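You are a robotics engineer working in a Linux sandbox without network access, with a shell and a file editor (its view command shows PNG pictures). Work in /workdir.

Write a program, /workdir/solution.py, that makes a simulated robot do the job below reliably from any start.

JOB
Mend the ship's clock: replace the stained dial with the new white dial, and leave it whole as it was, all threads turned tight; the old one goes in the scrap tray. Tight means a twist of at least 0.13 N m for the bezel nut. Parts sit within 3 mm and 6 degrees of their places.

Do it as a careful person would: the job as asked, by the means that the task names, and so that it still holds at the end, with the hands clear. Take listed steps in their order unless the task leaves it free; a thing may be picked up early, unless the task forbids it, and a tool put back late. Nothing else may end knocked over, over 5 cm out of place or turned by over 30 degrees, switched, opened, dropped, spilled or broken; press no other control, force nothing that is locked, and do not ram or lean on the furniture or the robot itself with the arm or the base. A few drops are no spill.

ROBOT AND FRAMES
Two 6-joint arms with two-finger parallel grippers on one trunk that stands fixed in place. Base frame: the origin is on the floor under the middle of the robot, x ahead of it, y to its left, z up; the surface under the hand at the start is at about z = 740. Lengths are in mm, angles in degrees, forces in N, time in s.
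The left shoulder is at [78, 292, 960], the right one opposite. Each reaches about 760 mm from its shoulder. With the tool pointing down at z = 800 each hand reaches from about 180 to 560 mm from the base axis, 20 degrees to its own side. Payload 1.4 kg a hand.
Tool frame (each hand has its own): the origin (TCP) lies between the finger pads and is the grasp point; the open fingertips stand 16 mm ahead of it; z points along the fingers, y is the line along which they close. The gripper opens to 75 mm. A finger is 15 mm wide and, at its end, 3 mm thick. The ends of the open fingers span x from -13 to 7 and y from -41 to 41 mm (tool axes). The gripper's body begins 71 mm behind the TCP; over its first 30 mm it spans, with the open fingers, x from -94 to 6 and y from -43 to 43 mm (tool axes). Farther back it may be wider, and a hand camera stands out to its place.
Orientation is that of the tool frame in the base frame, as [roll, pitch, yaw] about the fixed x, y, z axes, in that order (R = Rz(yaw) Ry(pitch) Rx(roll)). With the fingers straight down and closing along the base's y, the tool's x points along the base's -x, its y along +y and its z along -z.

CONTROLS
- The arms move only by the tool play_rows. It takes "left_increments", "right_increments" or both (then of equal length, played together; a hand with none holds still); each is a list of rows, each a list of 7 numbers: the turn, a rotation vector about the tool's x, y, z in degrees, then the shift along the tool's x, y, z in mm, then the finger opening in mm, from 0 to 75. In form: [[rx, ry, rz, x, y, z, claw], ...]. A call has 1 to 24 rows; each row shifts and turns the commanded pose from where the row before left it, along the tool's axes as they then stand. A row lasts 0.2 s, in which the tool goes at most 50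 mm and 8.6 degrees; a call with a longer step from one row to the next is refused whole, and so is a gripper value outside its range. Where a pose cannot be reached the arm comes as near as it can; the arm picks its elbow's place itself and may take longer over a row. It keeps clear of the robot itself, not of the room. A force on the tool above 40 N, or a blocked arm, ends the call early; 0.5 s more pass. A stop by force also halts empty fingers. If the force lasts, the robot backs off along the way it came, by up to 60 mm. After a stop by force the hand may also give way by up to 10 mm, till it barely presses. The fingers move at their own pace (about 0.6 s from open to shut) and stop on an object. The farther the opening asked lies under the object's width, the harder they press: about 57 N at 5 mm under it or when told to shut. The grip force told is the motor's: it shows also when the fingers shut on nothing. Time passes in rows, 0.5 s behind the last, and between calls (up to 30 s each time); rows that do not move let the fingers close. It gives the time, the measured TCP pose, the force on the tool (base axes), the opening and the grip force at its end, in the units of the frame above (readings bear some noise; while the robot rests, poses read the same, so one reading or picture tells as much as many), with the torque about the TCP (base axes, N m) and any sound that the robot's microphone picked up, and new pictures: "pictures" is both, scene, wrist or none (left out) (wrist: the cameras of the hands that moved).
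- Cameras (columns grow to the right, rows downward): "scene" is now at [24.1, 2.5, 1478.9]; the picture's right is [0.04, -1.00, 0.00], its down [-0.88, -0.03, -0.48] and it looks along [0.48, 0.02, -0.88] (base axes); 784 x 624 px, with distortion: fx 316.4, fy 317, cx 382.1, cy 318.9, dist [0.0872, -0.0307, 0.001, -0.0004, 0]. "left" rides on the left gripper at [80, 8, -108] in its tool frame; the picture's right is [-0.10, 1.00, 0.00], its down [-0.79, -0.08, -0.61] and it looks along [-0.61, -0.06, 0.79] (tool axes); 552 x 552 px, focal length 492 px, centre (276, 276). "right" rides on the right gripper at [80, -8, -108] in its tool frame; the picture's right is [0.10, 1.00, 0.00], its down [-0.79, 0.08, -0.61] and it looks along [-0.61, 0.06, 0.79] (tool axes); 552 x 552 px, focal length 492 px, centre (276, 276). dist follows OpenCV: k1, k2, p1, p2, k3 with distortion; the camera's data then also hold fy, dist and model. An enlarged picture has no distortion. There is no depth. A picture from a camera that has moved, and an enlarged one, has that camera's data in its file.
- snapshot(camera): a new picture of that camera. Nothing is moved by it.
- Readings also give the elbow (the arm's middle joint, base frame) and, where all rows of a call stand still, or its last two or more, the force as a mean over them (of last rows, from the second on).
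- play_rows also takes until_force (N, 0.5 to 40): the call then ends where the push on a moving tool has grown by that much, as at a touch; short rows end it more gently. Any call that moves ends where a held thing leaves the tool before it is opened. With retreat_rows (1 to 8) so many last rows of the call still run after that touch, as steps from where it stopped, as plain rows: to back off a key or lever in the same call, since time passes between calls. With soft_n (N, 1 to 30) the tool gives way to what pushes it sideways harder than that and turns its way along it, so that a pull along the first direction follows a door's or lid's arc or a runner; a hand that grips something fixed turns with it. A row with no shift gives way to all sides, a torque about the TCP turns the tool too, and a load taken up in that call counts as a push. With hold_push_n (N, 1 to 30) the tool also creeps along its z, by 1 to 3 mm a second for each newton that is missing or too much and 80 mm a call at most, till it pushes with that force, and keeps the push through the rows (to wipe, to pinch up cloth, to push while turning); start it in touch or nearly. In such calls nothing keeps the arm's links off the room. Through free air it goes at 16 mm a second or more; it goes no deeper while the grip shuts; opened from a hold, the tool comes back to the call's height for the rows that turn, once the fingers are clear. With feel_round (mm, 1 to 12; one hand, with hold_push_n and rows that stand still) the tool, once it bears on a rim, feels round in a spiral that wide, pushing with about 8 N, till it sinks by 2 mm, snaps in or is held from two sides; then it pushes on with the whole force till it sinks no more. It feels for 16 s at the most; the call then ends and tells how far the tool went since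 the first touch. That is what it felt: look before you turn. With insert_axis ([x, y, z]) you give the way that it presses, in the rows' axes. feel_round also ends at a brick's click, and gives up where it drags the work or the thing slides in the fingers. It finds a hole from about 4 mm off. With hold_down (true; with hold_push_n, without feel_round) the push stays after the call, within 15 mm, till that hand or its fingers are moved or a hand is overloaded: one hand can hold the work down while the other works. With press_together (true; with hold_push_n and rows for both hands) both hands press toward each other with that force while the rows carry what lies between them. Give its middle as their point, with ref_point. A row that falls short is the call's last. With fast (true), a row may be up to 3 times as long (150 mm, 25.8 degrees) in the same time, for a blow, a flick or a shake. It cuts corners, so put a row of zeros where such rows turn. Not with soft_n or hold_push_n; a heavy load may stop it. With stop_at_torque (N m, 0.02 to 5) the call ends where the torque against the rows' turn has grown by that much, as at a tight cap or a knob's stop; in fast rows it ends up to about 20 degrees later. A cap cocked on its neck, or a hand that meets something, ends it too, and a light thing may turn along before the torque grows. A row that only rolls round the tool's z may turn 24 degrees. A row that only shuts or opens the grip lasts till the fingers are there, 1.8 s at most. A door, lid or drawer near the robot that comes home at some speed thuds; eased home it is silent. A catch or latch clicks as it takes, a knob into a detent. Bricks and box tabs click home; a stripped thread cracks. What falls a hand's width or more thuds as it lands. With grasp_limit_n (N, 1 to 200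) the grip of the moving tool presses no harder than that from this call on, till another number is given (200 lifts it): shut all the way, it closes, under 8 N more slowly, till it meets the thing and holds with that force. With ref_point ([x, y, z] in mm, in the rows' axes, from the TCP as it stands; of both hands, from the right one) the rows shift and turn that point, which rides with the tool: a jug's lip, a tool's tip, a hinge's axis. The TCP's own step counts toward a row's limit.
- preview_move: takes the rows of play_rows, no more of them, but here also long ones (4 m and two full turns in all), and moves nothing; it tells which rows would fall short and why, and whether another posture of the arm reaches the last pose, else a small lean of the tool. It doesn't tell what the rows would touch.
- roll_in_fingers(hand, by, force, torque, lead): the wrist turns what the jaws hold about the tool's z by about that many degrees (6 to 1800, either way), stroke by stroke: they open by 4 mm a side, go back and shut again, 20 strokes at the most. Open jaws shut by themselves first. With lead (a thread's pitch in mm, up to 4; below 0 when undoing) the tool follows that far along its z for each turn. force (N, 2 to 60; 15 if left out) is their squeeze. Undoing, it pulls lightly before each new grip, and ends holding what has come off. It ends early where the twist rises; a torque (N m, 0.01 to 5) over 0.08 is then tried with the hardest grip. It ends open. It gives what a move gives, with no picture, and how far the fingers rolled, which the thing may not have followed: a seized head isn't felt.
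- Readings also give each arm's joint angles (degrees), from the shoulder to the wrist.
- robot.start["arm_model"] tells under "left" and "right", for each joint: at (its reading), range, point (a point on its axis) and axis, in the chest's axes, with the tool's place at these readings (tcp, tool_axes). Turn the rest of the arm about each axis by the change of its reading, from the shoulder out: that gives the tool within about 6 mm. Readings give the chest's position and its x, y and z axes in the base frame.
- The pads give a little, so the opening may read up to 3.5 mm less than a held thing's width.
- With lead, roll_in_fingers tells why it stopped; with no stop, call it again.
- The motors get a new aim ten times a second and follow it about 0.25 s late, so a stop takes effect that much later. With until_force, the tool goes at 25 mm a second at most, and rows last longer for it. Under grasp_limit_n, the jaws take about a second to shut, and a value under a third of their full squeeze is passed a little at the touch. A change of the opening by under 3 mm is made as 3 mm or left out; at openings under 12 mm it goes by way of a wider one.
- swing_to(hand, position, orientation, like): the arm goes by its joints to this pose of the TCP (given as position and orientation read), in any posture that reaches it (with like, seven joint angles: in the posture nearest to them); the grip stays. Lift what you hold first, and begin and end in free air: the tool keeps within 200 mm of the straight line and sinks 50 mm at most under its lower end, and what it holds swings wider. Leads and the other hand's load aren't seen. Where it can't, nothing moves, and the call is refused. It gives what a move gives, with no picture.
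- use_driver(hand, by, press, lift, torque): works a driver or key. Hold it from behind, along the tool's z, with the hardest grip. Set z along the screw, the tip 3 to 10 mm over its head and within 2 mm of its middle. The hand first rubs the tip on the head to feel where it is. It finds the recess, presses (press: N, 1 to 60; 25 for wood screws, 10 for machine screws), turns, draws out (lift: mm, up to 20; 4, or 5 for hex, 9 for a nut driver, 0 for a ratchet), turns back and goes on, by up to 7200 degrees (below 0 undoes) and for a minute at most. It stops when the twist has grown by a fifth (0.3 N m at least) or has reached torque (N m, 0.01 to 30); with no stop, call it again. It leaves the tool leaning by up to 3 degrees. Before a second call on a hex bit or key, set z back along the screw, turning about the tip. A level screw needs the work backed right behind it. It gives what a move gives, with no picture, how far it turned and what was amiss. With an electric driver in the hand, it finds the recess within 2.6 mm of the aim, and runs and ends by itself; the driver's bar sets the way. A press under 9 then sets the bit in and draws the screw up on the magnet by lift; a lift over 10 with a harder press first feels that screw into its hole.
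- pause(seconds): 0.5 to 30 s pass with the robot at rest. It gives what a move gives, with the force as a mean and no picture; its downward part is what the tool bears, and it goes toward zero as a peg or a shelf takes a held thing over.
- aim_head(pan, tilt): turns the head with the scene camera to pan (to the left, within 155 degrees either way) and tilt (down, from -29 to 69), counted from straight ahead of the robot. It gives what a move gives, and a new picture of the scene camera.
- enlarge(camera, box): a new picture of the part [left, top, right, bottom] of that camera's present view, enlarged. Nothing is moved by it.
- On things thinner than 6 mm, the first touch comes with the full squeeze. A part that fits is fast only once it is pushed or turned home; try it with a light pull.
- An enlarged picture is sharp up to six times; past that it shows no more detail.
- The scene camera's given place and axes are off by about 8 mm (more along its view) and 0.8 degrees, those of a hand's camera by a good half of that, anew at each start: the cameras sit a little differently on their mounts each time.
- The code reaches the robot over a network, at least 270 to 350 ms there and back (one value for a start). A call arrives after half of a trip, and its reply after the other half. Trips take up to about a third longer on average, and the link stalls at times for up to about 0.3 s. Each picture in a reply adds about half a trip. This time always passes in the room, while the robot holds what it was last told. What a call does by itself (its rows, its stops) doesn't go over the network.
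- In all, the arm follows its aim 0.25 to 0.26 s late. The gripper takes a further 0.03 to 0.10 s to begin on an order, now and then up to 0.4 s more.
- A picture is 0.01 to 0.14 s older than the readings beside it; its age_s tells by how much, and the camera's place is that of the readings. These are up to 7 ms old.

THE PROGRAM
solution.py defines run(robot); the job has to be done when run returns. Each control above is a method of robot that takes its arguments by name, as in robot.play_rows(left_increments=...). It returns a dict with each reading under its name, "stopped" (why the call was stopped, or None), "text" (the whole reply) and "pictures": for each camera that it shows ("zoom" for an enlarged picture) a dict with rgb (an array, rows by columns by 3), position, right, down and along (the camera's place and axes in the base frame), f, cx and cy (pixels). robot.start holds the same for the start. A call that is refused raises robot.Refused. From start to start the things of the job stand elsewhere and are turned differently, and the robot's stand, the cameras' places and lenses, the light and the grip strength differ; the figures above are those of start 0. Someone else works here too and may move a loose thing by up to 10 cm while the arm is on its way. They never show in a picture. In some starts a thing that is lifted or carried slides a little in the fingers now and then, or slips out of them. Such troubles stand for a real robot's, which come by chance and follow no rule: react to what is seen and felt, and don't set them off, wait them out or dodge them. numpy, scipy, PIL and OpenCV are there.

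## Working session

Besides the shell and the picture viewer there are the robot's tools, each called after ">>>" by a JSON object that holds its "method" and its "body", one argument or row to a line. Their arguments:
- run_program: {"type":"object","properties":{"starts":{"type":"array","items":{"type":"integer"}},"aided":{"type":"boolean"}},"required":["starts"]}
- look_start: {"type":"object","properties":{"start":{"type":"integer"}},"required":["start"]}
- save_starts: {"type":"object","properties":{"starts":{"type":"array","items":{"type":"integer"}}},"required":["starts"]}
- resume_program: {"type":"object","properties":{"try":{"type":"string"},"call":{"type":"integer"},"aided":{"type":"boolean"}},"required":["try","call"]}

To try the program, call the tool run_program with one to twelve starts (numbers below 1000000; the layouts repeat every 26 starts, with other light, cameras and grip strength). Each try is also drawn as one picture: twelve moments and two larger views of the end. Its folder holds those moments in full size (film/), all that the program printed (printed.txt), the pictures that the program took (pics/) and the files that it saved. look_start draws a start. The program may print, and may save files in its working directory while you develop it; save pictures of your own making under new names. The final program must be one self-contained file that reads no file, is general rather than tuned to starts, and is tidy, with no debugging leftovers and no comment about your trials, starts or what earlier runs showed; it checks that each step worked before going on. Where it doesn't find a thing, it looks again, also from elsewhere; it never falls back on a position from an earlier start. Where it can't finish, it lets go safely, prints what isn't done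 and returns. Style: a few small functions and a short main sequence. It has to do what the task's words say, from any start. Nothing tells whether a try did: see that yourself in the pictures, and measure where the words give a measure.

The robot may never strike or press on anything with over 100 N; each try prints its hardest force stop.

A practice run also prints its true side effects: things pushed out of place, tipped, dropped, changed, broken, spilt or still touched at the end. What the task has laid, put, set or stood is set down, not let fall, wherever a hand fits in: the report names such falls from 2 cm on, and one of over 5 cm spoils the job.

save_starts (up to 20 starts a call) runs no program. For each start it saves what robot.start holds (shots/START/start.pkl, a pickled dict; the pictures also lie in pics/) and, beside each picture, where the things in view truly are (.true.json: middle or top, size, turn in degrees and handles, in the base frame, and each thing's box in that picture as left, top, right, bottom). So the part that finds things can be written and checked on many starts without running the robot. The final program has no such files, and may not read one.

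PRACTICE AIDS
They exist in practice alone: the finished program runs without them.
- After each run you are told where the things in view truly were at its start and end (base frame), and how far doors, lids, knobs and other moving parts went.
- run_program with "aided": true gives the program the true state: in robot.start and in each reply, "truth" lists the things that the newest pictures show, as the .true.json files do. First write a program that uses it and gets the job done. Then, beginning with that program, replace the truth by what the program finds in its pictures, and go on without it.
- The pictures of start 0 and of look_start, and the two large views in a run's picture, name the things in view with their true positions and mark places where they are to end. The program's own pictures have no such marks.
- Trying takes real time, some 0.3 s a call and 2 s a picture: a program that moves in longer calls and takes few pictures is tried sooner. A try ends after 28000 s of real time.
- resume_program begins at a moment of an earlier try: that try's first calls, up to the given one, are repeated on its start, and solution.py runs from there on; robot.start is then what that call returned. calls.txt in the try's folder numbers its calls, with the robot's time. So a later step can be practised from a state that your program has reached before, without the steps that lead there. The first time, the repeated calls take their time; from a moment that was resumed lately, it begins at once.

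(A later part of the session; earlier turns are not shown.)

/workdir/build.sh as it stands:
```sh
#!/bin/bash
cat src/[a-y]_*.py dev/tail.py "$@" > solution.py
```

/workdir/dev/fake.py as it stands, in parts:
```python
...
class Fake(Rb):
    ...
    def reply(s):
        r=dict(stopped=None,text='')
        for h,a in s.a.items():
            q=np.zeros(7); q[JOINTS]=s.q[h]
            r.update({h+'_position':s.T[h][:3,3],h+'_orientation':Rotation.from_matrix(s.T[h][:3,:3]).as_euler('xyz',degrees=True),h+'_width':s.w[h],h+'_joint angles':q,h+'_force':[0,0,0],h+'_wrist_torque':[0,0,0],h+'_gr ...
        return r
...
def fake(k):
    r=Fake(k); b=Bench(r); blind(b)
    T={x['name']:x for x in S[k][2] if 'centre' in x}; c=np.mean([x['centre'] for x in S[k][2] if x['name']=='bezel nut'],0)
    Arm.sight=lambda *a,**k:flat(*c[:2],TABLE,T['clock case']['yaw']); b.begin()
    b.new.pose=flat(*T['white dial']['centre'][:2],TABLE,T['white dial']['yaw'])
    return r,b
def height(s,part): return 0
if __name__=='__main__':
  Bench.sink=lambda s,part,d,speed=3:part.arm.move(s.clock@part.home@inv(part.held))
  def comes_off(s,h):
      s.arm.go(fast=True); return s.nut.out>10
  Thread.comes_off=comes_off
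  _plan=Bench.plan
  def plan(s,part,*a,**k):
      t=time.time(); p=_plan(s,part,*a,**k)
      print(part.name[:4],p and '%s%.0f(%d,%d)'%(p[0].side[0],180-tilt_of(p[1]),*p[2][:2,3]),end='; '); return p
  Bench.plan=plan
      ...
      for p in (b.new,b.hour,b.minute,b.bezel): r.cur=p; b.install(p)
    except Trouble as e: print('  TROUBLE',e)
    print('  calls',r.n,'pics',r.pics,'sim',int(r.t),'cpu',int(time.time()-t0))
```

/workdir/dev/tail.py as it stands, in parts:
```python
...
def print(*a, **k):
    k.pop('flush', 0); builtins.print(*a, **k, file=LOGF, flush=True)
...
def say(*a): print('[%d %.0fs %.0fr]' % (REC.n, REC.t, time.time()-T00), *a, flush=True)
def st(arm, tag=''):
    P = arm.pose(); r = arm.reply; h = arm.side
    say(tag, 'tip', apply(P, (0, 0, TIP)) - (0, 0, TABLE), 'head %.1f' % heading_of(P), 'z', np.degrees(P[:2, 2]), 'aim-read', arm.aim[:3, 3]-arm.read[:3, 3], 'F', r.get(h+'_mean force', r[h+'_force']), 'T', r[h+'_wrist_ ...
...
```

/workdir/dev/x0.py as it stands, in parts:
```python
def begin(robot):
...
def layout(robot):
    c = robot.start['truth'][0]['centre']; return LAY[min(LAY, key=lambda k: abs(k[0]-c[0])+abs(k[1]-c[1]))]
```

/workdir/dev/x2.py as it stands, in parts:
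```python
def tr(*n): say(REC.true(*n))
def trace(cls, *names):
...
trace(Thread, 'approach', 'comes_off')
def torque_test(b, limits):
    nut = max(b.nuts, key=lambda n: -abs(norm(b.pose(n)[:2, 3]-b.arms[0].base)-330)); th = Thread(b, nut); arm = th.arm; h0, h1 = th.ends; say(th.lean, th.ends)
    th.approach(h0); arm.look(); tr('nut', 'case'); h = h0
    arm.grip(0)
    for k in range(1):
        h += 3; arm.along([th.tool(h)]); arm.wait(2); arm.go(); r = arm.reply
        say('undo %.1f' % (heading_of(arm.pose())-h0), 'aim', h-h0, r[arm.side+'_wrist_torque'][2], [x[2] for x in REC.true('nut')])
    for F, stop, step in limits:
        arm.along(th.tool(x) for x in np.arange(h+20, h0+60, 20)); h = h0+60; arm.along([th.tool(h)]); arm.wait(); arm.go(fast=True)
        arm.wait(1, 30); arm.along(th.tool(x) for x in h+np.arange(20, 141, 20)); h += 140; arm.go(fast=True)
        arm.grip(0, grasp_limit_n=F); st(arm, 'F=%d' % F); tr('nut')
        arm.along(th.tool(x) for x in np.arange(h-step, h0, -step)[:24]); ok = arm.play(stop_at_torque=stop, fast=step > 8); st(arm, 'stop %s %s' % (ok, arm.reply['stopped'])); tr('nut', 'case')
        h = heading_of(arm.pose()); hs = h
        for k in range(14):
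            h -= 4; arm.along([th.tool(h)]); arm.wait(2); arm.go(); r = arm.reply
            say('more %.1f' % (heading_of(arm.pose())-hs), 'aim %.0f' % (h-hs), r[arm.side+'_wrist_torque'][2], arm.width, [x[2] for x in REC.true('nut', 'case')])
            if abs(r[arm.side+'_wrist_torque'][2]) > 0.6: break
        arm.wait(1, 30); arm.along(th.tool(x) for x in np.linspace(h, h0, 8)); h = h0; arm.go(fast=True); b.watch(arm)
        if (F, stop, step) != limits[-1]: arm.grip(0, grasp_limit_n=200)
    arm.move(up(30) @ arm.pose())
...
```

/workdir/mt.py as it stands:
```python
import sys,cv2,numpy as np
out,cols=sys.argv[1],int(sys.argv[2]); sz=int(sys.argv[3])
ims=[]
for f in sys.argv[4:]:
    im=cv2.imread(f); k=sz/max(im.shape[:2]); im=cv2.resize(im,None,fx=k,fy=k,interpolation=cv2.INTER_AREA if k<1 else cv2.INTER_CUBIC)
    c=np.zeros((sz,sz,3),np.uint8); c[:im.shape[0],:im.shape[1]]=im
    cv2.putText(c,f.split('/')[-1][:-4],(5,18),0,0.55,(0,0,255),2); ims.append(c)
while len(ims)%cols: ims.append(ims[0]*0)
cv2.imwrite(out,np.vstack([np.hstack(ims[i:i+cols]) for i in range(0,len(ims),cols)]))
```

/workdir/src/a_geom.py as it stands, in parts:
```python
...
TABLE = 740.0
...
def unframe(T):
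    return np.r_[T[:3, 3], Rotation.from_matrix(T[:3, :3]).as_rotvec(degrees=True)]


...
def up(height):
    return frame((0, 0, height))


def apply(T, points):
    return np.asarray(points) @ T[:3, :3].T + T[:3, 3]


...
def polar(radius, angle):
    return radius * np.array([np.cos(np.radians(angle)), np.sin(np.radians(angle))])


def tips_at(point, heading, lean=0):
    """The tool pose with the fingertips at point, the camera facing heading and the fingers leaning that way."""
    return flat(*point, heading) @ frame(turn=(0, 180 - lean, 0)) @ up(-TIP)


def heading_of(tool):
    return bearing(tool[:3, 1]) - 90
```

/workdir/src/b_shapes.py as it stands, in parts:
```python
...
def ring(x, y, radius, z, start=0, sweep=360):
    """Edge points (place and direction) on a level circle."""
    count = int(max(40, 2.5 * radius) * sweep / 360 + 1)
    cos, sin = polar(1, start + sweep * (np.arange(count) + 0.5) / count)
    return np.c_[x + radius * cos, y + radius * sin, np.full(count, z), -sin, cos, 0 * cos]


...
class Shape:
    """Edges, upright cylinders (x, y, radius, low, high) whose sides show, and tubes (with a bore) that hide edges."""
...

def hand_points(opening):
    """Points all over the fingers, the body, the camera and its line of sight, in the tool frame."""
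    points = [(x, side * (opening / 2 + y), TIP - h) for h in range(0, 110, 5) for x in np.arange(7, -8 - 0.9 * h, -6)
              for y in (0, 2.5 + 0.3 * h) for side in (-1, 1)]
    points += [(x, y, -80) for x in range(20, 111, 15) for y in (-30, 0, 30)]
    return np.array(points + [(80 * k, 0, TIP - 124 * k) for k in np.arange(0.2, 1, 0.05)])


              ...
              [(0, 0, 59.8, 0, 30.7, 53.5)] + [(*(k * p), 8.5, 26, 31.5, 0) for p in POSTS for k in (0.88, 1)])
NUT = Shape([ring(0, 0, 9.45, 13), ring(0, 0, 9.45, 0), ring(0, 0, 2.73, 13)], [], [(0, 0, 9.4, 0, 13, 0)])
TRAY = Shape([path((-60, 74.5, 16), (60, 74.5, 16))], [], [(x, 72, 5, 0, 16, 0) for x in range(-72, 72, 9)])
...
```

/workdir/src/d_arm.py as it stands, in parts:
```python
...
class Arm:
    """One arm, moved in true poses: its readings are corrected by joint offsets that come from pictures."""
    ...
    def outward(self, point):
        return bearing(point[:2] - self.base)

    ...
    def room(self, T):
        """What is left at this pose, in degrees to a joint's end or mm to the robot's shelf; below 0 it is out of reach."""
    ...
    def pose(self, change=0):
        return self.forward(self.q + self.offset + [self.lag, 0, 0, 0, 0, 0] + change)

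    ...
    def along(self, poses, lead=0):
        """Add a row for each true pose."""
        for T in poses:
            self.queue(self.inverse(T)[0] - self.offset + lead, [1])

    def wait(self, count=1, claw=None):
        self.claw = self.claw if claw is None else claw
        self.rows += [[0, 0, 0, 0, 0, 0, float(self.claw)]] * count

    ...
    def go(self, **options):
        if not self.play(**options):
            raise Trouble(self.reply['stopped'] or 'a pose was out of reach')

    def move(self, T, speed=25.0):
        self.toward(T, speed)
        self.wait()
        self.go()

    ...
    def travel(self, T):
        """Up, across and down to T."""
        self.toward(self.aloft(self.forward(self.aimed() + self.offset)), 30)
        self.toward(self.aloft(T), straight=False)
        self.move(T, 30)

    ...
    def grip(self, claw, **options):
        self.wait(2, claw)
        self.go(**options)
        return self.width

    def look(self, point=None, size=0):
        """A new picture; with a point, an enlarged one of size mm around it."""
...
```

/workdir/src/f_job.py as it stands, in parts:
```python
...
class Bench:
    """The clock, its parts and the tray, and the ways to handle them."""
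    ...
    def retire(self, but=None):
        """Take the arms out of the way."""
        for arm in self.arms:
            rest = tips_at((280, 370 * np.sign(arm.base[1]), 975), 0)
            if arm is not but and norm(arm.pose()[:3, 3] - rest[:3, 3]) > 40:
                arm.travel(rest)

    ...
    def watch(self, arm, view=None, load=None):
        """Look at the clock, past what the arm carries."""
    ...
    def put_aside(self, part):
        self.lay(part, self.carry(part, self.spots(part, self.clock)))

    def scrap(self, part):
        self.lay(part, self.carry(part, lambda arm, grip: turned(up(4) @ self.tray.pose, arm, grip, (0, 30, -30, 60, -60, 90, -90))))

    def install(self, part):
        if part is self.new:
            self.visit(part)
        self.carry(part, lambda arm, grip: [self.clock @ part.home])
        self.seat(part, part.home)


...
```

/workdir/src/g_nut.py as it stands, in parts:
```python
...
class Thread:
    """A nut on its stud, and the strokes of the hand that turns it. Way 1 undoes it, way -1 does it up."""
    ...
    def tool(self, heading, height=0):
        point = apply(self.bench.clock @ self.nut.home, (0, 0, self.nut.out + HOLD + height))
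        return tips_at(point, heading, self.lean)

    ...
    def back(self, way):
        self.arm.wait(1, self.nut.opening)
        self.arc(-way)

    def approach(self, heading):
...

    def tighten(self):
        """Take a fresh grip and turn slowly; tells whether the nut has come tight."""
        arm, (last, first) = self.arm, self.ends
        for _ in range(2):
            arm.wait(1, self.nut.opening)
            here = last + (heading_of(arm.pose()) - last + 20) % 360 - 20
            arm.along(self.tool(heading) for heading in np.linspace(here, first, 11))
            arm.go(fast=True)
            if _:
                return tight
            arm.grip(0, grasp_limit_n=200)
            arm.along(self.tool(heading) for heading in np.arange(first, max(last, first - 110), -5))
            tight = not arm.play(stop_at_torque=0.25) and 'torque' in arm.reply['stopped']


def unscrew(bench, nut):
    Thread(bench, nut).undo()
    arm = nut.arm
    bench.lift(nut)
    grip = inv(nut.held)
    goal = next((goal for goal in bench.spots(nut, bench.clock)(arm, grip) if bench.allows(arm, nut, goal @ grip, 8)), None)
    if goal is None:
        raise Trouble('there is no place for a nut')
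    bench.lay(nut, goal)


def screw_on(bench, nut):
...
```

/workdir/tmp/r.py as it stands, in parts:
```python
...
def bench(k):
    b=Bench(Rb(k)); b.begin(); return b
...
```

View /workdir/start0/pics/000_scene.png

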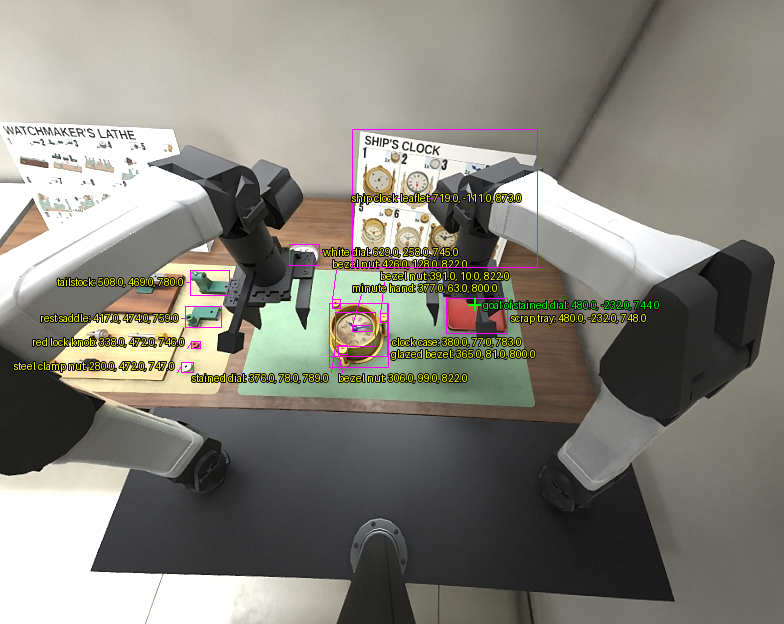

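```bash
cd /workdir && python - <<'E'
import re
s=open('src/b_shapes.py').read()
s=s.replace("NUT = Shape([ring(0, 0, 9.45, 13), ring(0, 0, 9.45, 0), ring(0, 0, 2.73, 13)], [], [(0, 0, 9.4, 0, 13, 0)])","NUT = Shape([ring(0, 0, 9.75, 13), ring(0, 0, 9.75, 0), ring(0, 0, 2.8, 13)], [], [(0, 0, 9.7, 0, 13, 0)])").replace("\n\n\n\ndef hand_points","\n\n\ndef hand_points")
open('src/b_shapes.py','w').write(s)
s=open('src/g_nut.py').read()
a=s.index("    def tighten(self):"); b=s.index("def unscrew(")
s=s[:a]+'''    def rewind(self):
        """Open, and turn back from wherever a stroke has stopped."""
        arm, (last, first) = self.arm, self.ends
        arm.wait(1, self.nut.opening)
        here = last + (heading_of(arm.pose()) - last + 20) % 360 - 20
        arm.along(self.tool(heading) for heading in np.linspace(here, first, 11))
        arm.go(fast=True, grasp_limit_n=200)

    def tighten(self):
        """Take a fresh grip and turn slowly; tells whether the nut has come tight."""
        arm, (last, first) = self.arm, self.ends
        self.rewind()
        arm.grip(0)
        arm.along(self.tool(heading) for heading in np.arange(first, max(last, first - 110), -5))
        tight = not arm.play(stop_at_torque=0.25) and 'torque' in arm.reply['stopped']
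        self.rewind()
        return tight


'''+s[b:]
open('src/g_nut.py','w').write(s)
s=open('dev/x2.py').read()
a=s.index("def torque_test"); 
s=s[:a]+'''trace(Thread, 'tighten')
_play = Arm.play
def play(self, **k):
    ok = _play(self, **k)
    if k.get('stop_at_torque') or k.get('fast'): st(self, 'stroke %s' % ok); tr('bezel nut')
    return ok
Arm.play = play
def nut_test(b):
    for nut in sorted(b.nuts, key=lambda n: abs(norm(b.pose(n)[:2, 3]-b.arms[0].base)-330)):
        unscrew(b, nut); tr('bezel nut'); screw_on(b, nut); b.watch(Thread(b, nut).arm); tr('bezel nut', 'case'); say('NUT DONE')
def whole(b):
    for nut in b.nuts: unscrew(b, nut); tr('bezel nut'); say('OUT', nut.out)
    def shots(tag):
        arm = min(b.arms, key=lambda a: norm(a.base-b.clock[:2, 3])); b.retire(arm); out = arm.outward(b.clock[:, 3]); arm.claw = 75
        for turn in (-70, 0, 70):
            T = tips_at((*(b.clock[:2, 3]-polar(15, out+turn)), TABLE+105), out+turn, 0)
            if arm.room(T) < 3: continue
            arm.travel(T)
            try: b.watch(arm)
            except Trouble as e: say('TROUBLE', e)
            arm.look(apply(b.clock, (0, 0, 50)), 45); say('SHOT', tag); tr('hand', 'dial', 'case', 'glazed')
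    shots('bezel')
    b.put_aside(b.bezel); tr('glazed'); shots('minute')
    b.put_aside(b.minute); tr('hand'); shots('hour')
    b.put_aside(b.hour); tr('hand'); shots('dial')
    b.scrap(b.old); tr('dial'); shots('bare')
    for p in (b.new, b.hour, b.minute, b.bezel): b.install(p); tr('white', 'hand', 'glazed'); say('INSTALLED', p.name)
    for nut in b.nuts: screw_on(b, nut); tr('bezel nut'); say('NUT DONE')
    b.retire()
def main(robot):
    global B
    L = layout(robot); b = B = Bench(robot); b.begin(); say('begun', unframe(b.clock), [a.offset for a in b.arms]); tr('case', 'white')
    nut_test(b) if L in (22, 23) else whole(b)
'''
open('dev/x2.py','w').write(s)
s=open('dev/fake.py').read()
s=s.replace("      s.arm.go(fast=True); return s.nut.out>10\n","      s.arm.go(fast=True); s.nut.arm,s.nut.held=s.arm,inv(s.arm.pose())@s.bench.pose(s.nut); return True\n")
s=s.replace("  Thread.comes_off=comes_off\n","""  Thread.comes_off=comes_off
  def do_up(s):
      s.approach(s.ends[1]); s.turn(-1); s.back(-1); s.arm.go(fast=True); s.tighten(); s.nut.out=0
  Thread.do_up=do_up
""").replace("part.arm.move(s.clock@part.home@inv(part.held))","part.arm.move(up(-s.height(part))@part.arm.pose())")
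s=s.replace("    except Trouble as e: print('  TROUBLE',e)","      for nut in b.nuts: r.cur=nut; screw_on(b,nut)\n    except Trouble as e: print('  TROUBLE',e)")
open('dev/fake.py','w').write(s)
E
time python dev/fake.py 0 6 11 22 2>&1 | cut -c1-600; ./build.sh dev/x0.py dev/x2.py
```

```text
beze l0(446,246); == 0 nut l 0 224; nut l 0 224; nut l 0 224; beze l0(446,246); minu l0(294,-106); hour l0(310,270); stai r0(473,-227); whit l16(374,79); hour l0(374,79); minu l0(374,79); beze l0(374,79); beze l0(391,10); beze l0(425,128); beze l0(306,98);   calls 238 pics 103 sim 694 cpu 11
beze l0(462,142); == 6 nut l 0 224; nut l 0 224; nut l 0 60; beze l0(462,142); minu l0(342,262); hour r0(270,-82); stai r0(425,-238); whit l0(267,101); hour r0(267,101); minu l0(267,101); beze l0(267,101); beze l0(296,36); beze l0(309,158); beze l0(196,108);   calls 267 pics 110 sim 740 cpu 20
beze l0(478,142); == 11 nut l 0 224; nut l 0 224; nut l 0 224; beze l0(478,142); minu l0(318,254); hour l0(238,-106); stai r0(429,-183); whit l0(313,53); hour l0(313,53); minu l0(313,53); beze l0(313,53); beze l0(373,14); beze l0(317,123); beze l0(250,20);   calls 238 pics 103 sim 692 cpu 9
beze l0(286,214); == 22 nut r 0 224; nut l 0 224; nut l 0 224; beze l0(294,214); minu l0(254,-114); hour l0(486,182); stai r0(428,-179); whit l0(364,47); hour l0(364,47); minu l0(364,47); beze l0(364,47); beze r0(415,-2); beze l0(381,115); beze l8(296,27);   calls 244 pics 103 sim 709 cpu 10
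real	0m51.985s
user	0m51.875s
sys	0m0.230s
```

>>> {"method": "run_program", "body": {
  "starts": [0,8,11,22,23,3],
  "aided": true
}}

```text
start 0: the program ran to its end; ended at 318 s after 104 calls; force stops 0; side effects: none; picture: runs/017_start0/film.png
truly, at the start (base frame, mm): clock case middle [380.0, 77.0, 783.0], turned -106.0 degrees; white dial middle [629.0, 258.0, 745.0], turned -102.0 degrees; glazed bezel middle [365.0, 81.0, 800.0], turned -106.0 degrees; hour hand middle [382.0, 86.0, 792.0], turned -106.0 degrees; minute hand middle [377.0, 63.0, 800.0], turned -106.0 degrees; bezel nut middle [391.0, 10.0, 822.0], turned -106.0 degrees; bezel nut middle [426.0, 128.0, 822.0], turned -106.0 degrees; bezel nut middle [306.0, 99.0, 822.0], turned -106.0 degrees; stained dial middle [376.0, 78.0, 789.0], turned -106.0 degrees; scrap tray top [480.0, -232.0, 744.0], turned -90.0 degrees; scrap tray middle [480.0, -232.0, 748.0], turned -90.0 degrees; steel clamp nut middle [280.0, 472.0, 747.0], turned -90.0 degrees; red lock knob middle [338.0, 472.0, 746.0], turned -90.0 degrees; rest saddle middle [417.0, 474.0, 759.0], turned -90.0 degrees; ship clock leaflet middle [719.0, -111.0, 873.0], turned -101.0 degrees; tailstock middle [508.0, 469.0, 780.0], turned -90.0 degrees
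truly, at the end (base frame, mm): clock case middle [379.0, 77.0, 783.0], turned -106.0 degrees; white dial middle [629.0, 258.0, 745.0], turned -102.0 degrees; glazed bezel middle [365.0, 82.0, 800.0], turned -106.0 degrees; hour hand middle [382.0, 86.0, 792.0], turned -106.0 degrees; minute hand middle [377.0, 63.0, 800.0], turned -106.0 degrees; bezel nut middle [291.0, -11.0, 746.0], turned -19.0 degrees; bezel nut middle [313.0, 186.0, 746.0], turned 124.0 degrees; bezel nut middle [328.0, -38.0, 746.0], turned 59.0 degrees; stained dial middle [376.0, 79.0, 789.0], turned -106.0 degrees; scrap tray top [480.0, -232.0, 744.0], turned -90.0 degrees; scrap tray middle [480.0, -232.0, 748.0], turned -90.0 degrees; ship clock leaflet middle [719.0, -111.0, 873.0], turned -101.0 degrees
"solution.py", line 812, in lay
    self.spy(arm, part, 8)
    ~~~~~~~~^^^^^^^^^^^^^^
  File "solution.py", line 1106, in g
    r = f(self, *a, **k)
  File "solution.py", line 695, in spy
    raise Trouble(f'the {part.name} is not in its place')
<run_path>.Trouble: the bezel nut is not in its place

calls 104 sim 317.2 real 1212

start 8: the program ran to its end; ended at 451 s after 175 calls; force stops 0; side effects: sc hour is still touched; picture: runs/017_start8/film.png
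truly, at the start (base frame, mm): clock case middle [373.0, 98.0, 783.0], turned -56.0 degrees; white dial middle [345.0, 285.0, 745.0], turned 19.0 degrees; glazed bezel middle [360.0, 89.0, 800.0], turned -56.0 degrees; hour hand middle [368.0, 105.0, 792.0], turned -56.0 degrees; minute hand middle [382.0, 87.0, 800.0], turned -56.0 degrees; bezel nut middle [432.0, 63.0, 822.0], turned -56.0 degrees; bezel nut middle [364.0, 165.0, 822.0], turned -56.0 degrees; bezel nut middle [309.0, 55.0, 822.0], turned -56.0 degrees; stained dial middle [370.0, 96.0, 789.0], turned -56.0 degrees; scrap tray top [430.0, -182.0, 744.0], turned -90.0 degrees; scrap tray middle [430.0, -182.0, 748.0], turned -90.0 degrees; ship clock leaflet middle [655.0, 151.0, 873.0], turned -78.0 degrees; red lock knob middle [288.0, 522.0, 746.0], turned -90.0 degrees
truly, at the end (base frame, mm): clock case middle [272.0, 191.0, 789.0], turned -47.0 degrees; white dial middle [345.0, 285.0, 746.0], turned 19.0 degrees; glazed bezel middle [277.0, -58.0, 756.0], turned -88.0 degrees; hour hand middle [266.0, 197.0, 798.0], turned -47.0 degrees; bezel nut middle [252.0, 67.0, 746.0], turned 49.0 degrees; stained dial middle [269.0, 188.0, 795.0], turned -47.0 degrees; scrap tray top [430.0, -182.0, 744.0], turned -90.0 degrees; red lock knob middle [288.0, 522.0, 746.0], turned -90.0 degrees; scrap tray middle [430.0, -182.0, 748.0], turned -90.0 degrees; ship clock leaflet middle [655.0, 151.0, 873.0], turned -78.0 degrees
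~^^^^^^^^^^^^^^^^^^^^^^^^^^^^^^^^^^^^^^^^^^^^^^^^^^^^^^
  File "solution.py", line 804, in lay
    self.inspect(part)
    ~~~~~~~~~~~~^^^^^^
  File "solution.py", line 715, in inspect
    raise Trouble(f'the {part.name} is not in the fingers')
<run_path>.Trouble: the hour hand is not in the fingers

calls 175 sim 450.0 real 1614

start 11: the program ran to its end; ended at 219 s after 73 calls; force stops 0; side effects: none; picture: runs/017_start11/film.png
truly, at the start (base frame, mm): clock case middle [319.0, 55.0, 783.0], turned -63.0 degrees; white dial middle [438.0, 275.0, 745.0], turned -23.0 degrees; glazed bezel middle [305.0, 48.0, 800.0], turned -63.0 degrees; hour hand middle [315.0, 63.0, 792.0], turned -63.0 degrees; minute hand middle [327.0, 43.0, 800.0], turned -63.0 degrees; bezel nut middle [373.0, 14.0, 822.0], turned -63.0 degrees; bezel nut middle [318.0, 124.0, 822.0], turned -63.0 degrees; bezel nut middle [250.0, 21.0, 822.0], turned -63.0 degrees; stained dial middle [315.0, 54.0, 789.0], turned -63.0 degrees; scrap tray top [430.0, -182.0, 744.0], turned -90.0 degrees; scrap tray middle [430.0, -182.0, 748.0], turned -90.0 degrees; ship clock leaflet middle [703.0, 135.0, 873.0], turned -94.0 degrees
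truly, at the end (base frame, mm): clock case middle [319.0, 55.0, 783.0], turned -63.0 degrees; white dial middle [438.0, 275.0, 745.0], turned -23.0 degrees; glazed bezel middle [305.0, 48.0, 800.0], turned -63.0 degrees; hour hand middle [315.0, 63.0, 792.0], turned -63.0 degrees; minute hand middle [327.0, 43.0, 800.0], turned -63.0 degrees; bezel nut middle [238.0, -40.0, 746.0], turned 76.0 degrees; bezel nut middle [250.0, 21.0, 822.0], turned -63.0 degrees; stained dial middle [315.0, 54.0, 789.0], turned -63.0 degrees; scrap tray top [430.0, -182.0, 744.0], turned -90.0 degrees; scrap tray middle [430.0, -182.0, 748.0], turned -90.0 degrees
"solution.py", line 812, in lay
    self.spy(arm, part, 8)
    ~~~~~~~~^^^^^^^^^^^^^^
  File "solution.py", line 1106, in g
    r = f(self, *a, **k)
  File "solution.py", line 695, in spy
    raise Trouble(f'the {part.name} is not in its place')
<run_path>.Trouble: the bezel nut is not in its place

calls 73 sim 218.1 real 819

start 22: the program ran to its end; ended at 340 s after 119 calls; force stops 0; side effects: none; picture: runs/017_start22/film.png
truly, at the start (base frame, mm): clock case middle [370.0, 48.0, 783.0], turned -74.0 degrees; white dial middle [432.0, 277.0, 745.0], turned -8.0 degrees; glazed bezel middle [355.0, 44.0, 800.0], turned -74.0 degrees; hour hand middle [368.0, 57.0, 792.0], turned -74.0 degrees; minute hand middle [376.0, 35.0, 800.0], turned -74.0 degrees; bezel nut middle [415.0, -3.0, 822.0], turned -74.0 degrees; bezel nut middle [382.0, 116.0, 822.0], turned -74.0 degrees; bezel nut middle [296.0, 28.0, 822.0], turned -74.0 degrees; stained dial middle [366.0, 47.0, 789.0], turned -74.0 degrees; scrap tray top [430.0, -182.0, 744.0], turned -90.0 degrees; scrap tray middle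 [430.0, -182.0, 748.0], turned -90.0 degrees; ship clock leaflet middle [657.0, 7.0, 873.0], turned -92.0 degrees; rest saddle middle [367.0, 524.0, 759.0], turned -90.0 degrees; red lock knob middle [288.0, 522.0, 746.0], turned -90.0 degrees; tailstock middle [458.0, 519.0, 780.0], turned -90.0 degrees
truly, at the end (base frame, mm): clock case middle [369.0, 49.0, 783.0], turned -73.0 degrees; white dial middle [432.0, 277.0, 745.0], turned -8.0 degrees; glazed bezel middle [355.0, 44.0, 800.0], turned -73.0 degrees; hour hand middle [367.0, 57.0, 792.0], turned -73.0 degrees; minute hand middle [376.0, 35.0, 800.0], turned -73.0 degrees; bezel nut middle [288.0, -45.0, 746.0], turned 74.0 degrees; bezel nut middle [296.0, 27.0, 822.0], turned 73.0 degrees; stained dial middle [366.0, 48.0, 789.0], turned -74.0 degrees; scrap tray top [430.0, -182.0, 744.0], turned -90.0 degrees; scrap tray middle [430.0, -182.0, 748.0], turned -90.0 degrees; ship clock leaflet middle [657.0, 7.0, 873.0], turned -92.0 degrees
"solution.py", line 812, in lay
    self.spy(arm, part, 8)
    ~~~~~~~~^^^^^^^^^^^^^^
  File "solution.py", line 1106, in g
    r = f(self, *a, **k)
  File "solution.py", line 695, in spy
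    raise Trouble(f'the {part.name} is not in its place')
<run_path>.Trouble: the bezel nut is not in its place

calls 119 sim 339.3 real 1423

start 23: the program ran to its end; ended at 346 s after 119 calls; force stops 0; side effects: none; picture: runs/017_start23/film.png
truly, at the start (base frame, mm): clock case middle [353.0, 31.0, 783.0], turned -122.0 degrees; white dial middle [440.0, 262.0, 745.0], turned 176.0 degrees; glazed bezel middle [340.0, 39.0, 800.0], turned -122.0 degrees; hour hand middle [358.0, 39.0, 792.0], turned -122.0 degrees; minute hand middle [347.0, 18.0, 800.0], turned -122.0 degrees; bezel nut middle [346.0, -37.0, 822.0], turned -122.0 degrees; bezel nut middle [411.0, 67.0, 822.0], turned -122.0 degrees; bezel nut middle [288.0, 72.0, 822.0], turned -122.0 degrees; stained dial middle [350.0, 33.0, 789.0], turned -122.0 degrees; scrap tray top [480.0, -182.0, 744.0], turned -90.0 degrees; scrap tray middle [480.0, -182.0, 748.0], turned -90.0 degrees; ship clock leaflet middle [708.0, 44.0, 873.0], turned -87.0 degrees
truly, at the end (base frame, mm): clock case middle [353.0, 32.0, 783.0], turned -122.0 degrees; white dial middle [440.0, 262.0, 745.0], turned 176.0 degrees; glazed bezel middle [340.0, 40.0, 800.0], turned -122.0 degrees; hour hand middle [358.0, 39.0, 792.0], turned -122.0 degrees; minute hand middle [347.0, 19.0, 800.0], turned -122.0 degrees; bezel nut middle [281.0, -62.0, 746.0], turned 36.0 degrees; stained dial middle [350.0, 34.0, 789.0], turned -122.0 degrees; scrap tray top [480.0, -182.0, 744.0], turned -90.0 degrees; scrap tray middle [480.0, -182.0, 748.0], turned -90.0 degrees; ship clock leaflet middle [708.0, 44.0, 873.0], turned -87.0 degrees
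"solution.py", line 812, in lay
    self.spy(arm, part, 8)
    ~~~~~~~~^^^^^^^^^^^^^^
  File "solution.py", line 1106, in g
    r = f(self, *a, **k)
  File "solution.py", line 695, in spy
    raise Trouble(f'the {part.name} is not in its place')
<run_path>.Trouble: the bezel nut is not in its place

calls 119 sim 345.6 real 1401

start 3: the program ran to its end; ended at 227 s after 74 calls; force stops 0; side effects: none; picture: runs/017_start3/film.png
truly, at the start (base frame, mm): clock case middle [390.0, 44.0, 783.0], turned -43.0 degrees; white dial middle [395.0, 244.0, 745.0], turned 92.0 degrees; glazed bezel middle [380.0, 33.0, 800.0], turned -43.0 degrees; hour hand middle [384.0, 50.0, 792.0], turned -43.0 degrees; minute hand middle [402.0, 36.0, 800.0], turned -43.0 degrees; bezel nut middle [456.0, 24.0, 822.0], turned -43.0 degrees; bezel nut middle [366.0, 108.0, 822.0], turned -43.0 degrees; bezel nut middle [338.0, -12.0, 822.0], turned -43.0 degrees; stained dial middle [388.0, 41.0, 789.0], turned -43.0 degrees; scrap tray top [530.0, -182.0, 744.0], turned -90.0 degrees; scrap tray middle [530.0, -182.0, 748.0], turned -90.0 degrees
truly, at the end (base frame, mm): clock case middle [390.0, 44.0, 783.0], turned -43.0 degrees; white dial middle [395.0, 244.0, 745.0], turned 92.0 degrees; glazed bezel middle [380.0, 33.0, 800.0], turned -43.0 degrees; hour hand middle [384.0, 50.0, 792.0], turned -43.0 degrees; minute hand middle [402.0, 36.0, 800.0], turned -43.0 degrees; bezel nut middle [321.0, 143.0, 746.0], turned 125.0 degrees; bezel nut middle [315.0, -53.0, 746.0], turned 94.0 degrees; bezel nut middle [339.0, -12.0, 822.0], turned -43.0 degrees; stained dial middle [388.0, 41.0, 789.0], turned -43.0 degrees; scrap tray middle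 [530.0, -182.0, 748.0], turned -90.0 degrees
"solution.py", line 812, in lay
    self.spy(arm, part, 8)
    ~~~~~~~~^^^^^^^^^^^^^^
  File "solution.py", line 1106, in g
    r = f(self, *a, **k)
  File "solution.py", line 695, in spy
    raise Trouble(f'the {part.name} is not in its place')
<run_path>.Trouble: the bezel nut is not in its place

calls 74 sim 226.3 real 837
```

```bash
cd /workdir && for s in 0 11 22 23 3; do echo == $s; tail -32 runs/017_start$s/log.txt | grep -v '^ *File\|^    [a-z~^]\|Trace' | cut -c1-220 | tail -9; done; echo; grep -n "fit@" runs/017_start8/log.txt | awk '{print $2,$3}' | tr '\n' ' '
```

```text
== 0
      fit@99 q=0.65 n=83 [ 0.   -0.07 -0.07 -0.04 -0.1  -0.07]
[103 317s 1210r] release bezel nut
      fit@104 q=0.36 n=105 [-0.22 -2.96  0.03  0.91 -0.02 -0.03]
         ~~~~^^^^^
                                      ~~~~~^^^
                       ~~~~~~~^^^^^^^^
<run_path>.Trouble: the bezel nut is not in its place

[104 317s 1212r] end
== 11
      fit@68 q=0.69 n=80 [-0.   -0.05  0.03  0.05  0.1   0.25]
[72 218s 818r] release bezel nut
      fit@73 q=0.55 n=104 [ 0.73 -0.64  0.25  1.64 -0.01  0.05]
         ~~~~^^^^^
                                      ~~~~~^^^
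                       ~~~~~~~^^^^^^^^
<run_path>.Trouble: the bezel nut is not in its place

[73 218s 820r] end
== 22
      fit@112 q=0.66 n=84 [ 0.   -0.13 -1.74 -0.13  0.01 -0.21]
[112 326s 1382r] lift bezel nut held[0.34 0.98] h=27.0 tip [384.15 127.13 113.07] head 85.0 z [-0.87  0.45] aim-read [ 3.92 -1.66  2.9 ] F [2.7, -0.5, -2.1] T [-0.02, -0.03, 0.02] w 18.8 51.0
      fit@114 q=0.69 n=83 [-0.   -0.1   0.01 -0.02 -0.08  0.03]
[118 339s 1422r] release bezel nut
      fit@119 q=0.47 n=105 [-0.39 -1.3   1.32  0.94  0.03 -0.03]
         ~~~~^^^^^
<run_path>.Trouble: the bezel nut is not in its place

[119 339s 1424r] end
== 23
      fit@112 q=0.69 n=80 [ 0.    0.81 -0.38 -0.06 -0.07 -0.  ]
[112 332s 1358r] lift bezel nut held[0.88 1.19] h=25.7 tip [397.7   68.48 110.06] head 78.2 z [-1.09  1.06] aim-read [ 2.55 -1.99  4.39] F [-2.6, 2.9, -2.1] T [-0.05, -0.05, -0.04] w 18.7 59.5
      fit@114 q=0.70 n=80 [ 0.    0.03 -0.    0.04 -0.07  0.09]
[118 346s 1400r] release bezel nut
      fit@119 q=0.52 n=104 [-1.01 -0.12 -0.12  1.53  0.07  0.09]
         ~~~~^^^^^
<run_path>.Trouble: the bezel nut is not in its place

[119 346s 1401r] end
== 3
      fit@69 q=0.68 n=79 [-0.   -0.05  0.   -0.07 -0.25 -0.08]
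[73 226s 835r] release bezel nut
      fit@74 q=0.41 n=104 [-0.15 -0.23  1.95  1.19  0.01 -0.03]
         ~~~~^^^^^
                                      ~~~~~^^^
                       ~~~~~~~^^^^^^^^
<run_path>.Trouble: the bezel nut is not in its place

[74 226s 837r] end

fit@4 q=0.88 fit@6 q=0.90 fit@7 q=0.89 fit@10 q=0.97 fit@11 q=0.83 fit@13 q=0.80 fit@13 q=0.86 fit@15 q=0.83 fit@17 q=0.82 fit@21 q=0.77 fit@26 q=0.79 fit@31 q=0.78 fit@36 q=0.73 fit@39 q=0.75 fit@44 q=0.67 fit@46 q=0.82 fit@48 q=0.81 fit@52 q=0.74 fit@57 q=0.77 fit@62 q=0.76 fit@67 q=0.75 fit@70 q=0.71 fit@75 q=0.63 fit@77 q=0.88 fit@79 q=0.84 fit@83 q=0.89 fit@88 q=0.87 fit@93 q=0.86 fit@98 q=0.69 fit@100 q=0.72 fit@105 q=0.72 fit@107 q=0.84 fit@110 q=0.83 fit@113 q=0.86 fit@116 q=0.79 fit@118 q=0.78 fit@123 q=0.89 fit@125 q=0.91 fit@130 q=0.93 fit@132 q=0.83 fit@135 q=0.83 fit@138 q=0.86 fit@141 q=0.83 fit@143 q=0.80 fit@148 q=0.72 fit@150 q=0.67 fit@155 q=0.76 fit@157 q=0.86 fit@160 q=0.88 fit@163 q=0.90 fit@166 q=0.86 fit@168 q=0.82 fit@173 q=0.59 fit@175 q=0.41 
```

```bash
cd /workdir && grep -n "SHOT bezel" runs/017_start8/log.txt | head -1; awk '/SHOT bezel/{p=1} p' runs/017_start8/log.txt | cut -c1-260 | head -90
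```

```text
122:[108 328s 1290r] SHOT bezel
[108 328s 1290r] SHOT bezel
[108 328s 1290r] [('clock case', [373, 98, 783], -56, 0), ('white dial', [345, 285, 745], 19, 0), ('glazed bezel', [360, 89, 800], -56, 0), ('hour hand', [368, 105, 792], -56, 0), ('minute hand', [382, 87, 800], -56, 0), ('stained dial', [370, 96, 789], -56, 0
      fit@110 q=0.83 n=1019 [ 0.03 -0.02 -0.05 -0.2   0.   -0.12 -0.    0.02 -0.09]
[111 333s 1301r] SHOT bezel
[111 333s 1301r] [('clock case', [373, 98, 783], -56, 0), ('white dial', [345, 285, 745], 19, 0), ('glazed bezel', [360, 89, 800], -56, 0), ('hour hand', [368, 105, 792], -56, 0), ('minute hand', [382, 87, 800], -56, 0), ('stained dial', [370, 96, 789], -56, 0
      fit@113 q=0.86 n=901 [ 0.01  0.02 -0.   -0.05 -0.03  0.03  0.04  0.06 -0.02]
[114 338s 1313r] SHOT bezel
[114 338s 1313r] [('clock case', [373, 98, 783], -56, 0), ('white dial', [345, 285, 745], 19, 0), ('glazed bezel', [360, 89, 800], -56, 0), ('hour hand', [368, 105, 792], -56, 0), ('minute hand', [382, 87, 800], -56, 0), ('stained dial', [370, 96, 789], -56, 0
      fit@116 q=0.79 n=855 [ 0.   -0.03  0.    0.1   0.05 -0.06 -0.08 -0.1   0.03]
      fit@118 q=0.78 n=777 [ 0.01  0.03  0.01 -0.01 -0.02  0.06 -0.03 -0.11 -0.06]
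[121 352s 1345r] take bezel held[ 0. -0.] h=-0.0 tip [397.44 138.88  69.31] head -27.4 z [-0.42 -0.11] aim-read [-0.68  1.29 -2.83] F [1.13, -1.05, 0.74] T [0.04, -0.04, -0.19] w 6.3 51.1
      fit@123 q=0.89 n=144 [ 0.42  0.26  1.51 -1.21  1.11  1.08]
[123 355s 1362r] lift bezel held[2.12 0.58] h=21.2 tip [397.06 139.57  91.83] head -27.4 z [-1.34  0.49] aim-read [-0.2  -1.21  8.35] F [-1.0, 0.0, -3.4] T [0.14, -0.09, 0.06] w 6.3 51.0
      fit@125 q=0.91 n=143 [ 1.11  0.3   0.03 -0.44  0.1  -0.23]
[129 368s 1404r] release bezel
      fit@130 q=0.93 n=216 [ 0.16  0.01 -0.18  4.01 -0.15 -0.7 ]
[130 368s 1406r] spy bezel tip [336.2  -35.34  43.81] head -60.1 z [-1.51 -0.18] aim-read [-0.03 -0.56  3.92] F [4.8, -5.9, -0.4] T [0.02, 0.04, 0.0] w 17.3 0.0
[130 368s 1406r] [('glazed bezel', [277, -58, 756], -88, 0)]
      fit@132 q=0.83 n=713 [-0.04 -0.02  0.02  0.07 -0.01  0.02  0.16  0.06  0.09]
[133 372s 1419r] SHOT minute
[133 372s 1419r] [('clock case', [373, 98, 783], -56, 0), ('white dial', [345, 285, 745], 19, 0), ('glazed bezel', [277, -58, 756], -88, 0), ('hour hand', [368, 105, 792], -56, 0), ('minute hand', [382, 87, 800], -56, 0), ('stained dial', [370, 96, 789], -56, 
      fit@135 q=0.83 n=796 [ 0.03 -0.01 -0.04 -0.12  0.06 -0.07 -0.07  0.12 -0.09]
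[136 377s 1433r] SHOT minute
[136 377s 1433r] [('clock case', [373, 98, 783], -56, 0), ('white dial', [345, 285, 745], 19, 0), ('glazed bezel', [277, -58, 756], -88, 0), ('hour hand', [368, 105, 792], -56, 0), ('minute hand', [382, 87, 800], -56, 0), ('stained dial', [370, 96, 789], -56, 
      fit@138 q=0.86 n=657 [ 0.    0.01 -0.01 -0.09 -0.07 -0.02  0.09  0.01 -0.01]
[139 382s 1443r] SHOT minute
[139 382s 1443r] [('clock case', [373, 98, 783], -56, 0), ('white dial', [345, 285, 745], 19, 0), ('glazed bezel', [277, -58, 756], -88, 0), ('hour hand', [368, 105, 792], -56, 0), ('minute hand', [382, 87, 800], -56, 0), ('stained dial', [370, 96, 789], -56, 
      fit@141 q=0.83 n=733 [ 0.   -0.01  0.01  0.07  0.1   0.01 -0.08 -0.05 -0.  ]
      fit@143 q=0.80 n=730 [ 0.02  0.   -0.    0.03  0.01  0.   -0.03  0.04 -0.05]
[146 396s 1475r] take minute hand held[-0. -0.] h=-0.0 tip [371.79  87.69  56.41] head -27.4 z [0.04 0.1 ] aim-read [-2.69 -0.82 -1.62] F [0.51, -0.17, 0.34] T [-0.05, 0.01, -0.04] w 11.2 50.9
   [147 play_rows] heard: pop
      fit@148 q=0.72 n=94 [ 1.4  -0.01  0.52 -0.   -0.14  0.02]
[148 399s 1493r] lift minute hand held[-0.07  0.17] h=19.3 tip [372.91  86.81  75.68] head -27.3 z [-0.05  0.15] aim-read [-1.53  0.31  2.73] F [0.4, -0.2, -0.3] T [-0.04, -0.03, -0.03] w 11.0 51.3
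      fit@150 q=0.67 n=93 [ 0.22  0.08  0.07 -0.01 -0.06  0.04]
[154 412s 1539r] release minute hand
      fit@155 q=0.76 n=178 [ 1.86 -1.99 -0.33  1.32 -0.02 -0.12]
[155 412s 1540r] spy minute hand tip [453.05 350.52  15.11] head 5.5 z [-0.6  0.6] aim-read [1.34 0.01 4.23] F [0.0, -0.3, -1.5] T [0.01, -0.03, 0.0] w 23.0 0.1
[155 412s 1540r] [('hour hand', [368, 105, 792], -56, 0), ('minute hand', [464, 358, 744], -20, 0)]
      fit@157 q=0.86 n=596 [-0.04 -0.03  0.03  0.15 -0.04 -0.02  0.17 -0.04  0.09]
[158 418s 1550r] SHOT hour
[158 418s 1550r] [('clock case', [373, 98, 783], -56, 0), ('white dial', [345, 285, 745], 19, 0), ('glazed bezel', [277, -58, 756], -88, 0), ('hour hand', [368, 105, 792], -56, 0), ('minute hand', [464, 358, 744], -20, 0), ('stained dial', [370, 96, 789], -56,
      fit@160 q=0.88 n=677 [ 0.03  0.01 -0.03 -0.17  0.03 -0.02 -0.08  0.07 -0.09]
[161 423s 1559r] SHOT hour
[161 423s 1559r] [('clock case', [373, 98, 783], -56, 0), ('white dial', [345, 285, 745], 19, 0), ('glazed bezel', [277, -58, 756], -88, 0), ('hour hand', [368, 105, 792], -56, 0), ('minute hand', [464, 358, 744], -20, 0), ('stained dial', [370, 96, 789], -56,
      fit@163 q=0.90 n=533 [-0.    0.01 -0.   -0.03 -0.06 -0.01  0.04 -0.05  0.  ]
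[164 428s 1567r] SHOT hour
[164 428s 1567r] [('clock case', [373, 98, 783], -56, 0), ('white dial', [345, 285, 745], 19, 0), ('glazed bezel', [277, -58, 756], -88, 0), ('hour hand', [368, 105, 792], -56, 0), ('minute hand', [464, 358, 744], -20, 0), ('stained dial', [370, 96, 789], -56,
      fit@166 q=0.86 n=533 [-0.04 -0.02  0.02  0.08  0.04  0.02  0.1  -0.07  0.09]
      fit@168 q=0.82 n=530 [-0.01 -0.01  0.01  0.07  0.07  0.01 -0.01  0.13  0.02]
[171 443s 1587r] take hour hand held[-0. -0.] h=0.0 tip [371.9   88.47  48.97] head -92.6 z [-0.07  0.22] aim-read [-2.71 -0.89 -2.06] F [-1.44, 2.01, 0.54] T [-0.07, -0.04, 0.0] w 11.6 50.7
      fit@173 q=0.59 n=128 [-0.82  0.14 -0.45  0.01  0.1   0.02]
[173 446s 1597r] lift hour hand held[0.31 2.27] h=2.1 tip [365.09  89.58  51.09] head -92.8 z [-2.24  0.56] aim-read [ 5.8  -1.59 28.84] F [-1.3, 1.6, -14.5] T [0.01, -0.22, 0.02] w 11.4 51.1
      fit@175 q=0.41 n=112 [-0.63 -1.22 -3.88  0.04  0.06 -0.02]
Traceback (most recent call last):
  File "solution.py", line 1075, in run
    try: main(REC)
         ~~~~^^^^^
  File "solution.py", line 1149, in main
    nut_test(b) if L in (22, 23) else whole(b)
                                      ~~~~~^^^
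  File "solution.py", line 1141, in whole
    b.put_aside(b.hour); tr('hand'); shots('dial')
    ~~~~~~~~~~~^^^^^^^^
  File "solution.py", line 866, in put_aside
    self.lay(part, self.carry(part, self.spots(part, self.clock)))
    ~~~~~~~~^^^^^^^^^^^^^^^^^^^^^^^^^^^^^^^^^^^^^^^^^^^^^^^^^^^^^^
  File "solution.py", line 804, in lay
    self.inspect(part)
    ~~~~~~~~~~~~^^^^^^
  File "solution.py", line 715, in inspect
    raise Trouble(f'the {part.name} is not in the fingers')
<run_path>.Trouble: the hour hand is not in the fingers

[175 450s 1615r] end
```

```bash
cd /workdir && python ov.py 017_start0 1 400 104 && cp tmp/a.png tmp/n0.png && python ov.py 017_start11 1 400 73 && cp tmp/a.png tmp/n1.png && python ov.py 017_start22 1 400 119 && cp tmp/a.png tmp/n2.png && python ov.py 017_start3 1 400 74 && cp tmp/a.png tmp/n3.png &&  python ov.py 017_start3 1 400 69 && cp tmp/a.png tmp/n4.png && python ov.py 017_start8 1 400 105 && cp tmp/a.png tmp/n5.png && python mt.py tmp/a.png 3 460 tmp/n[0-5].png
```

```text
(no output)
```

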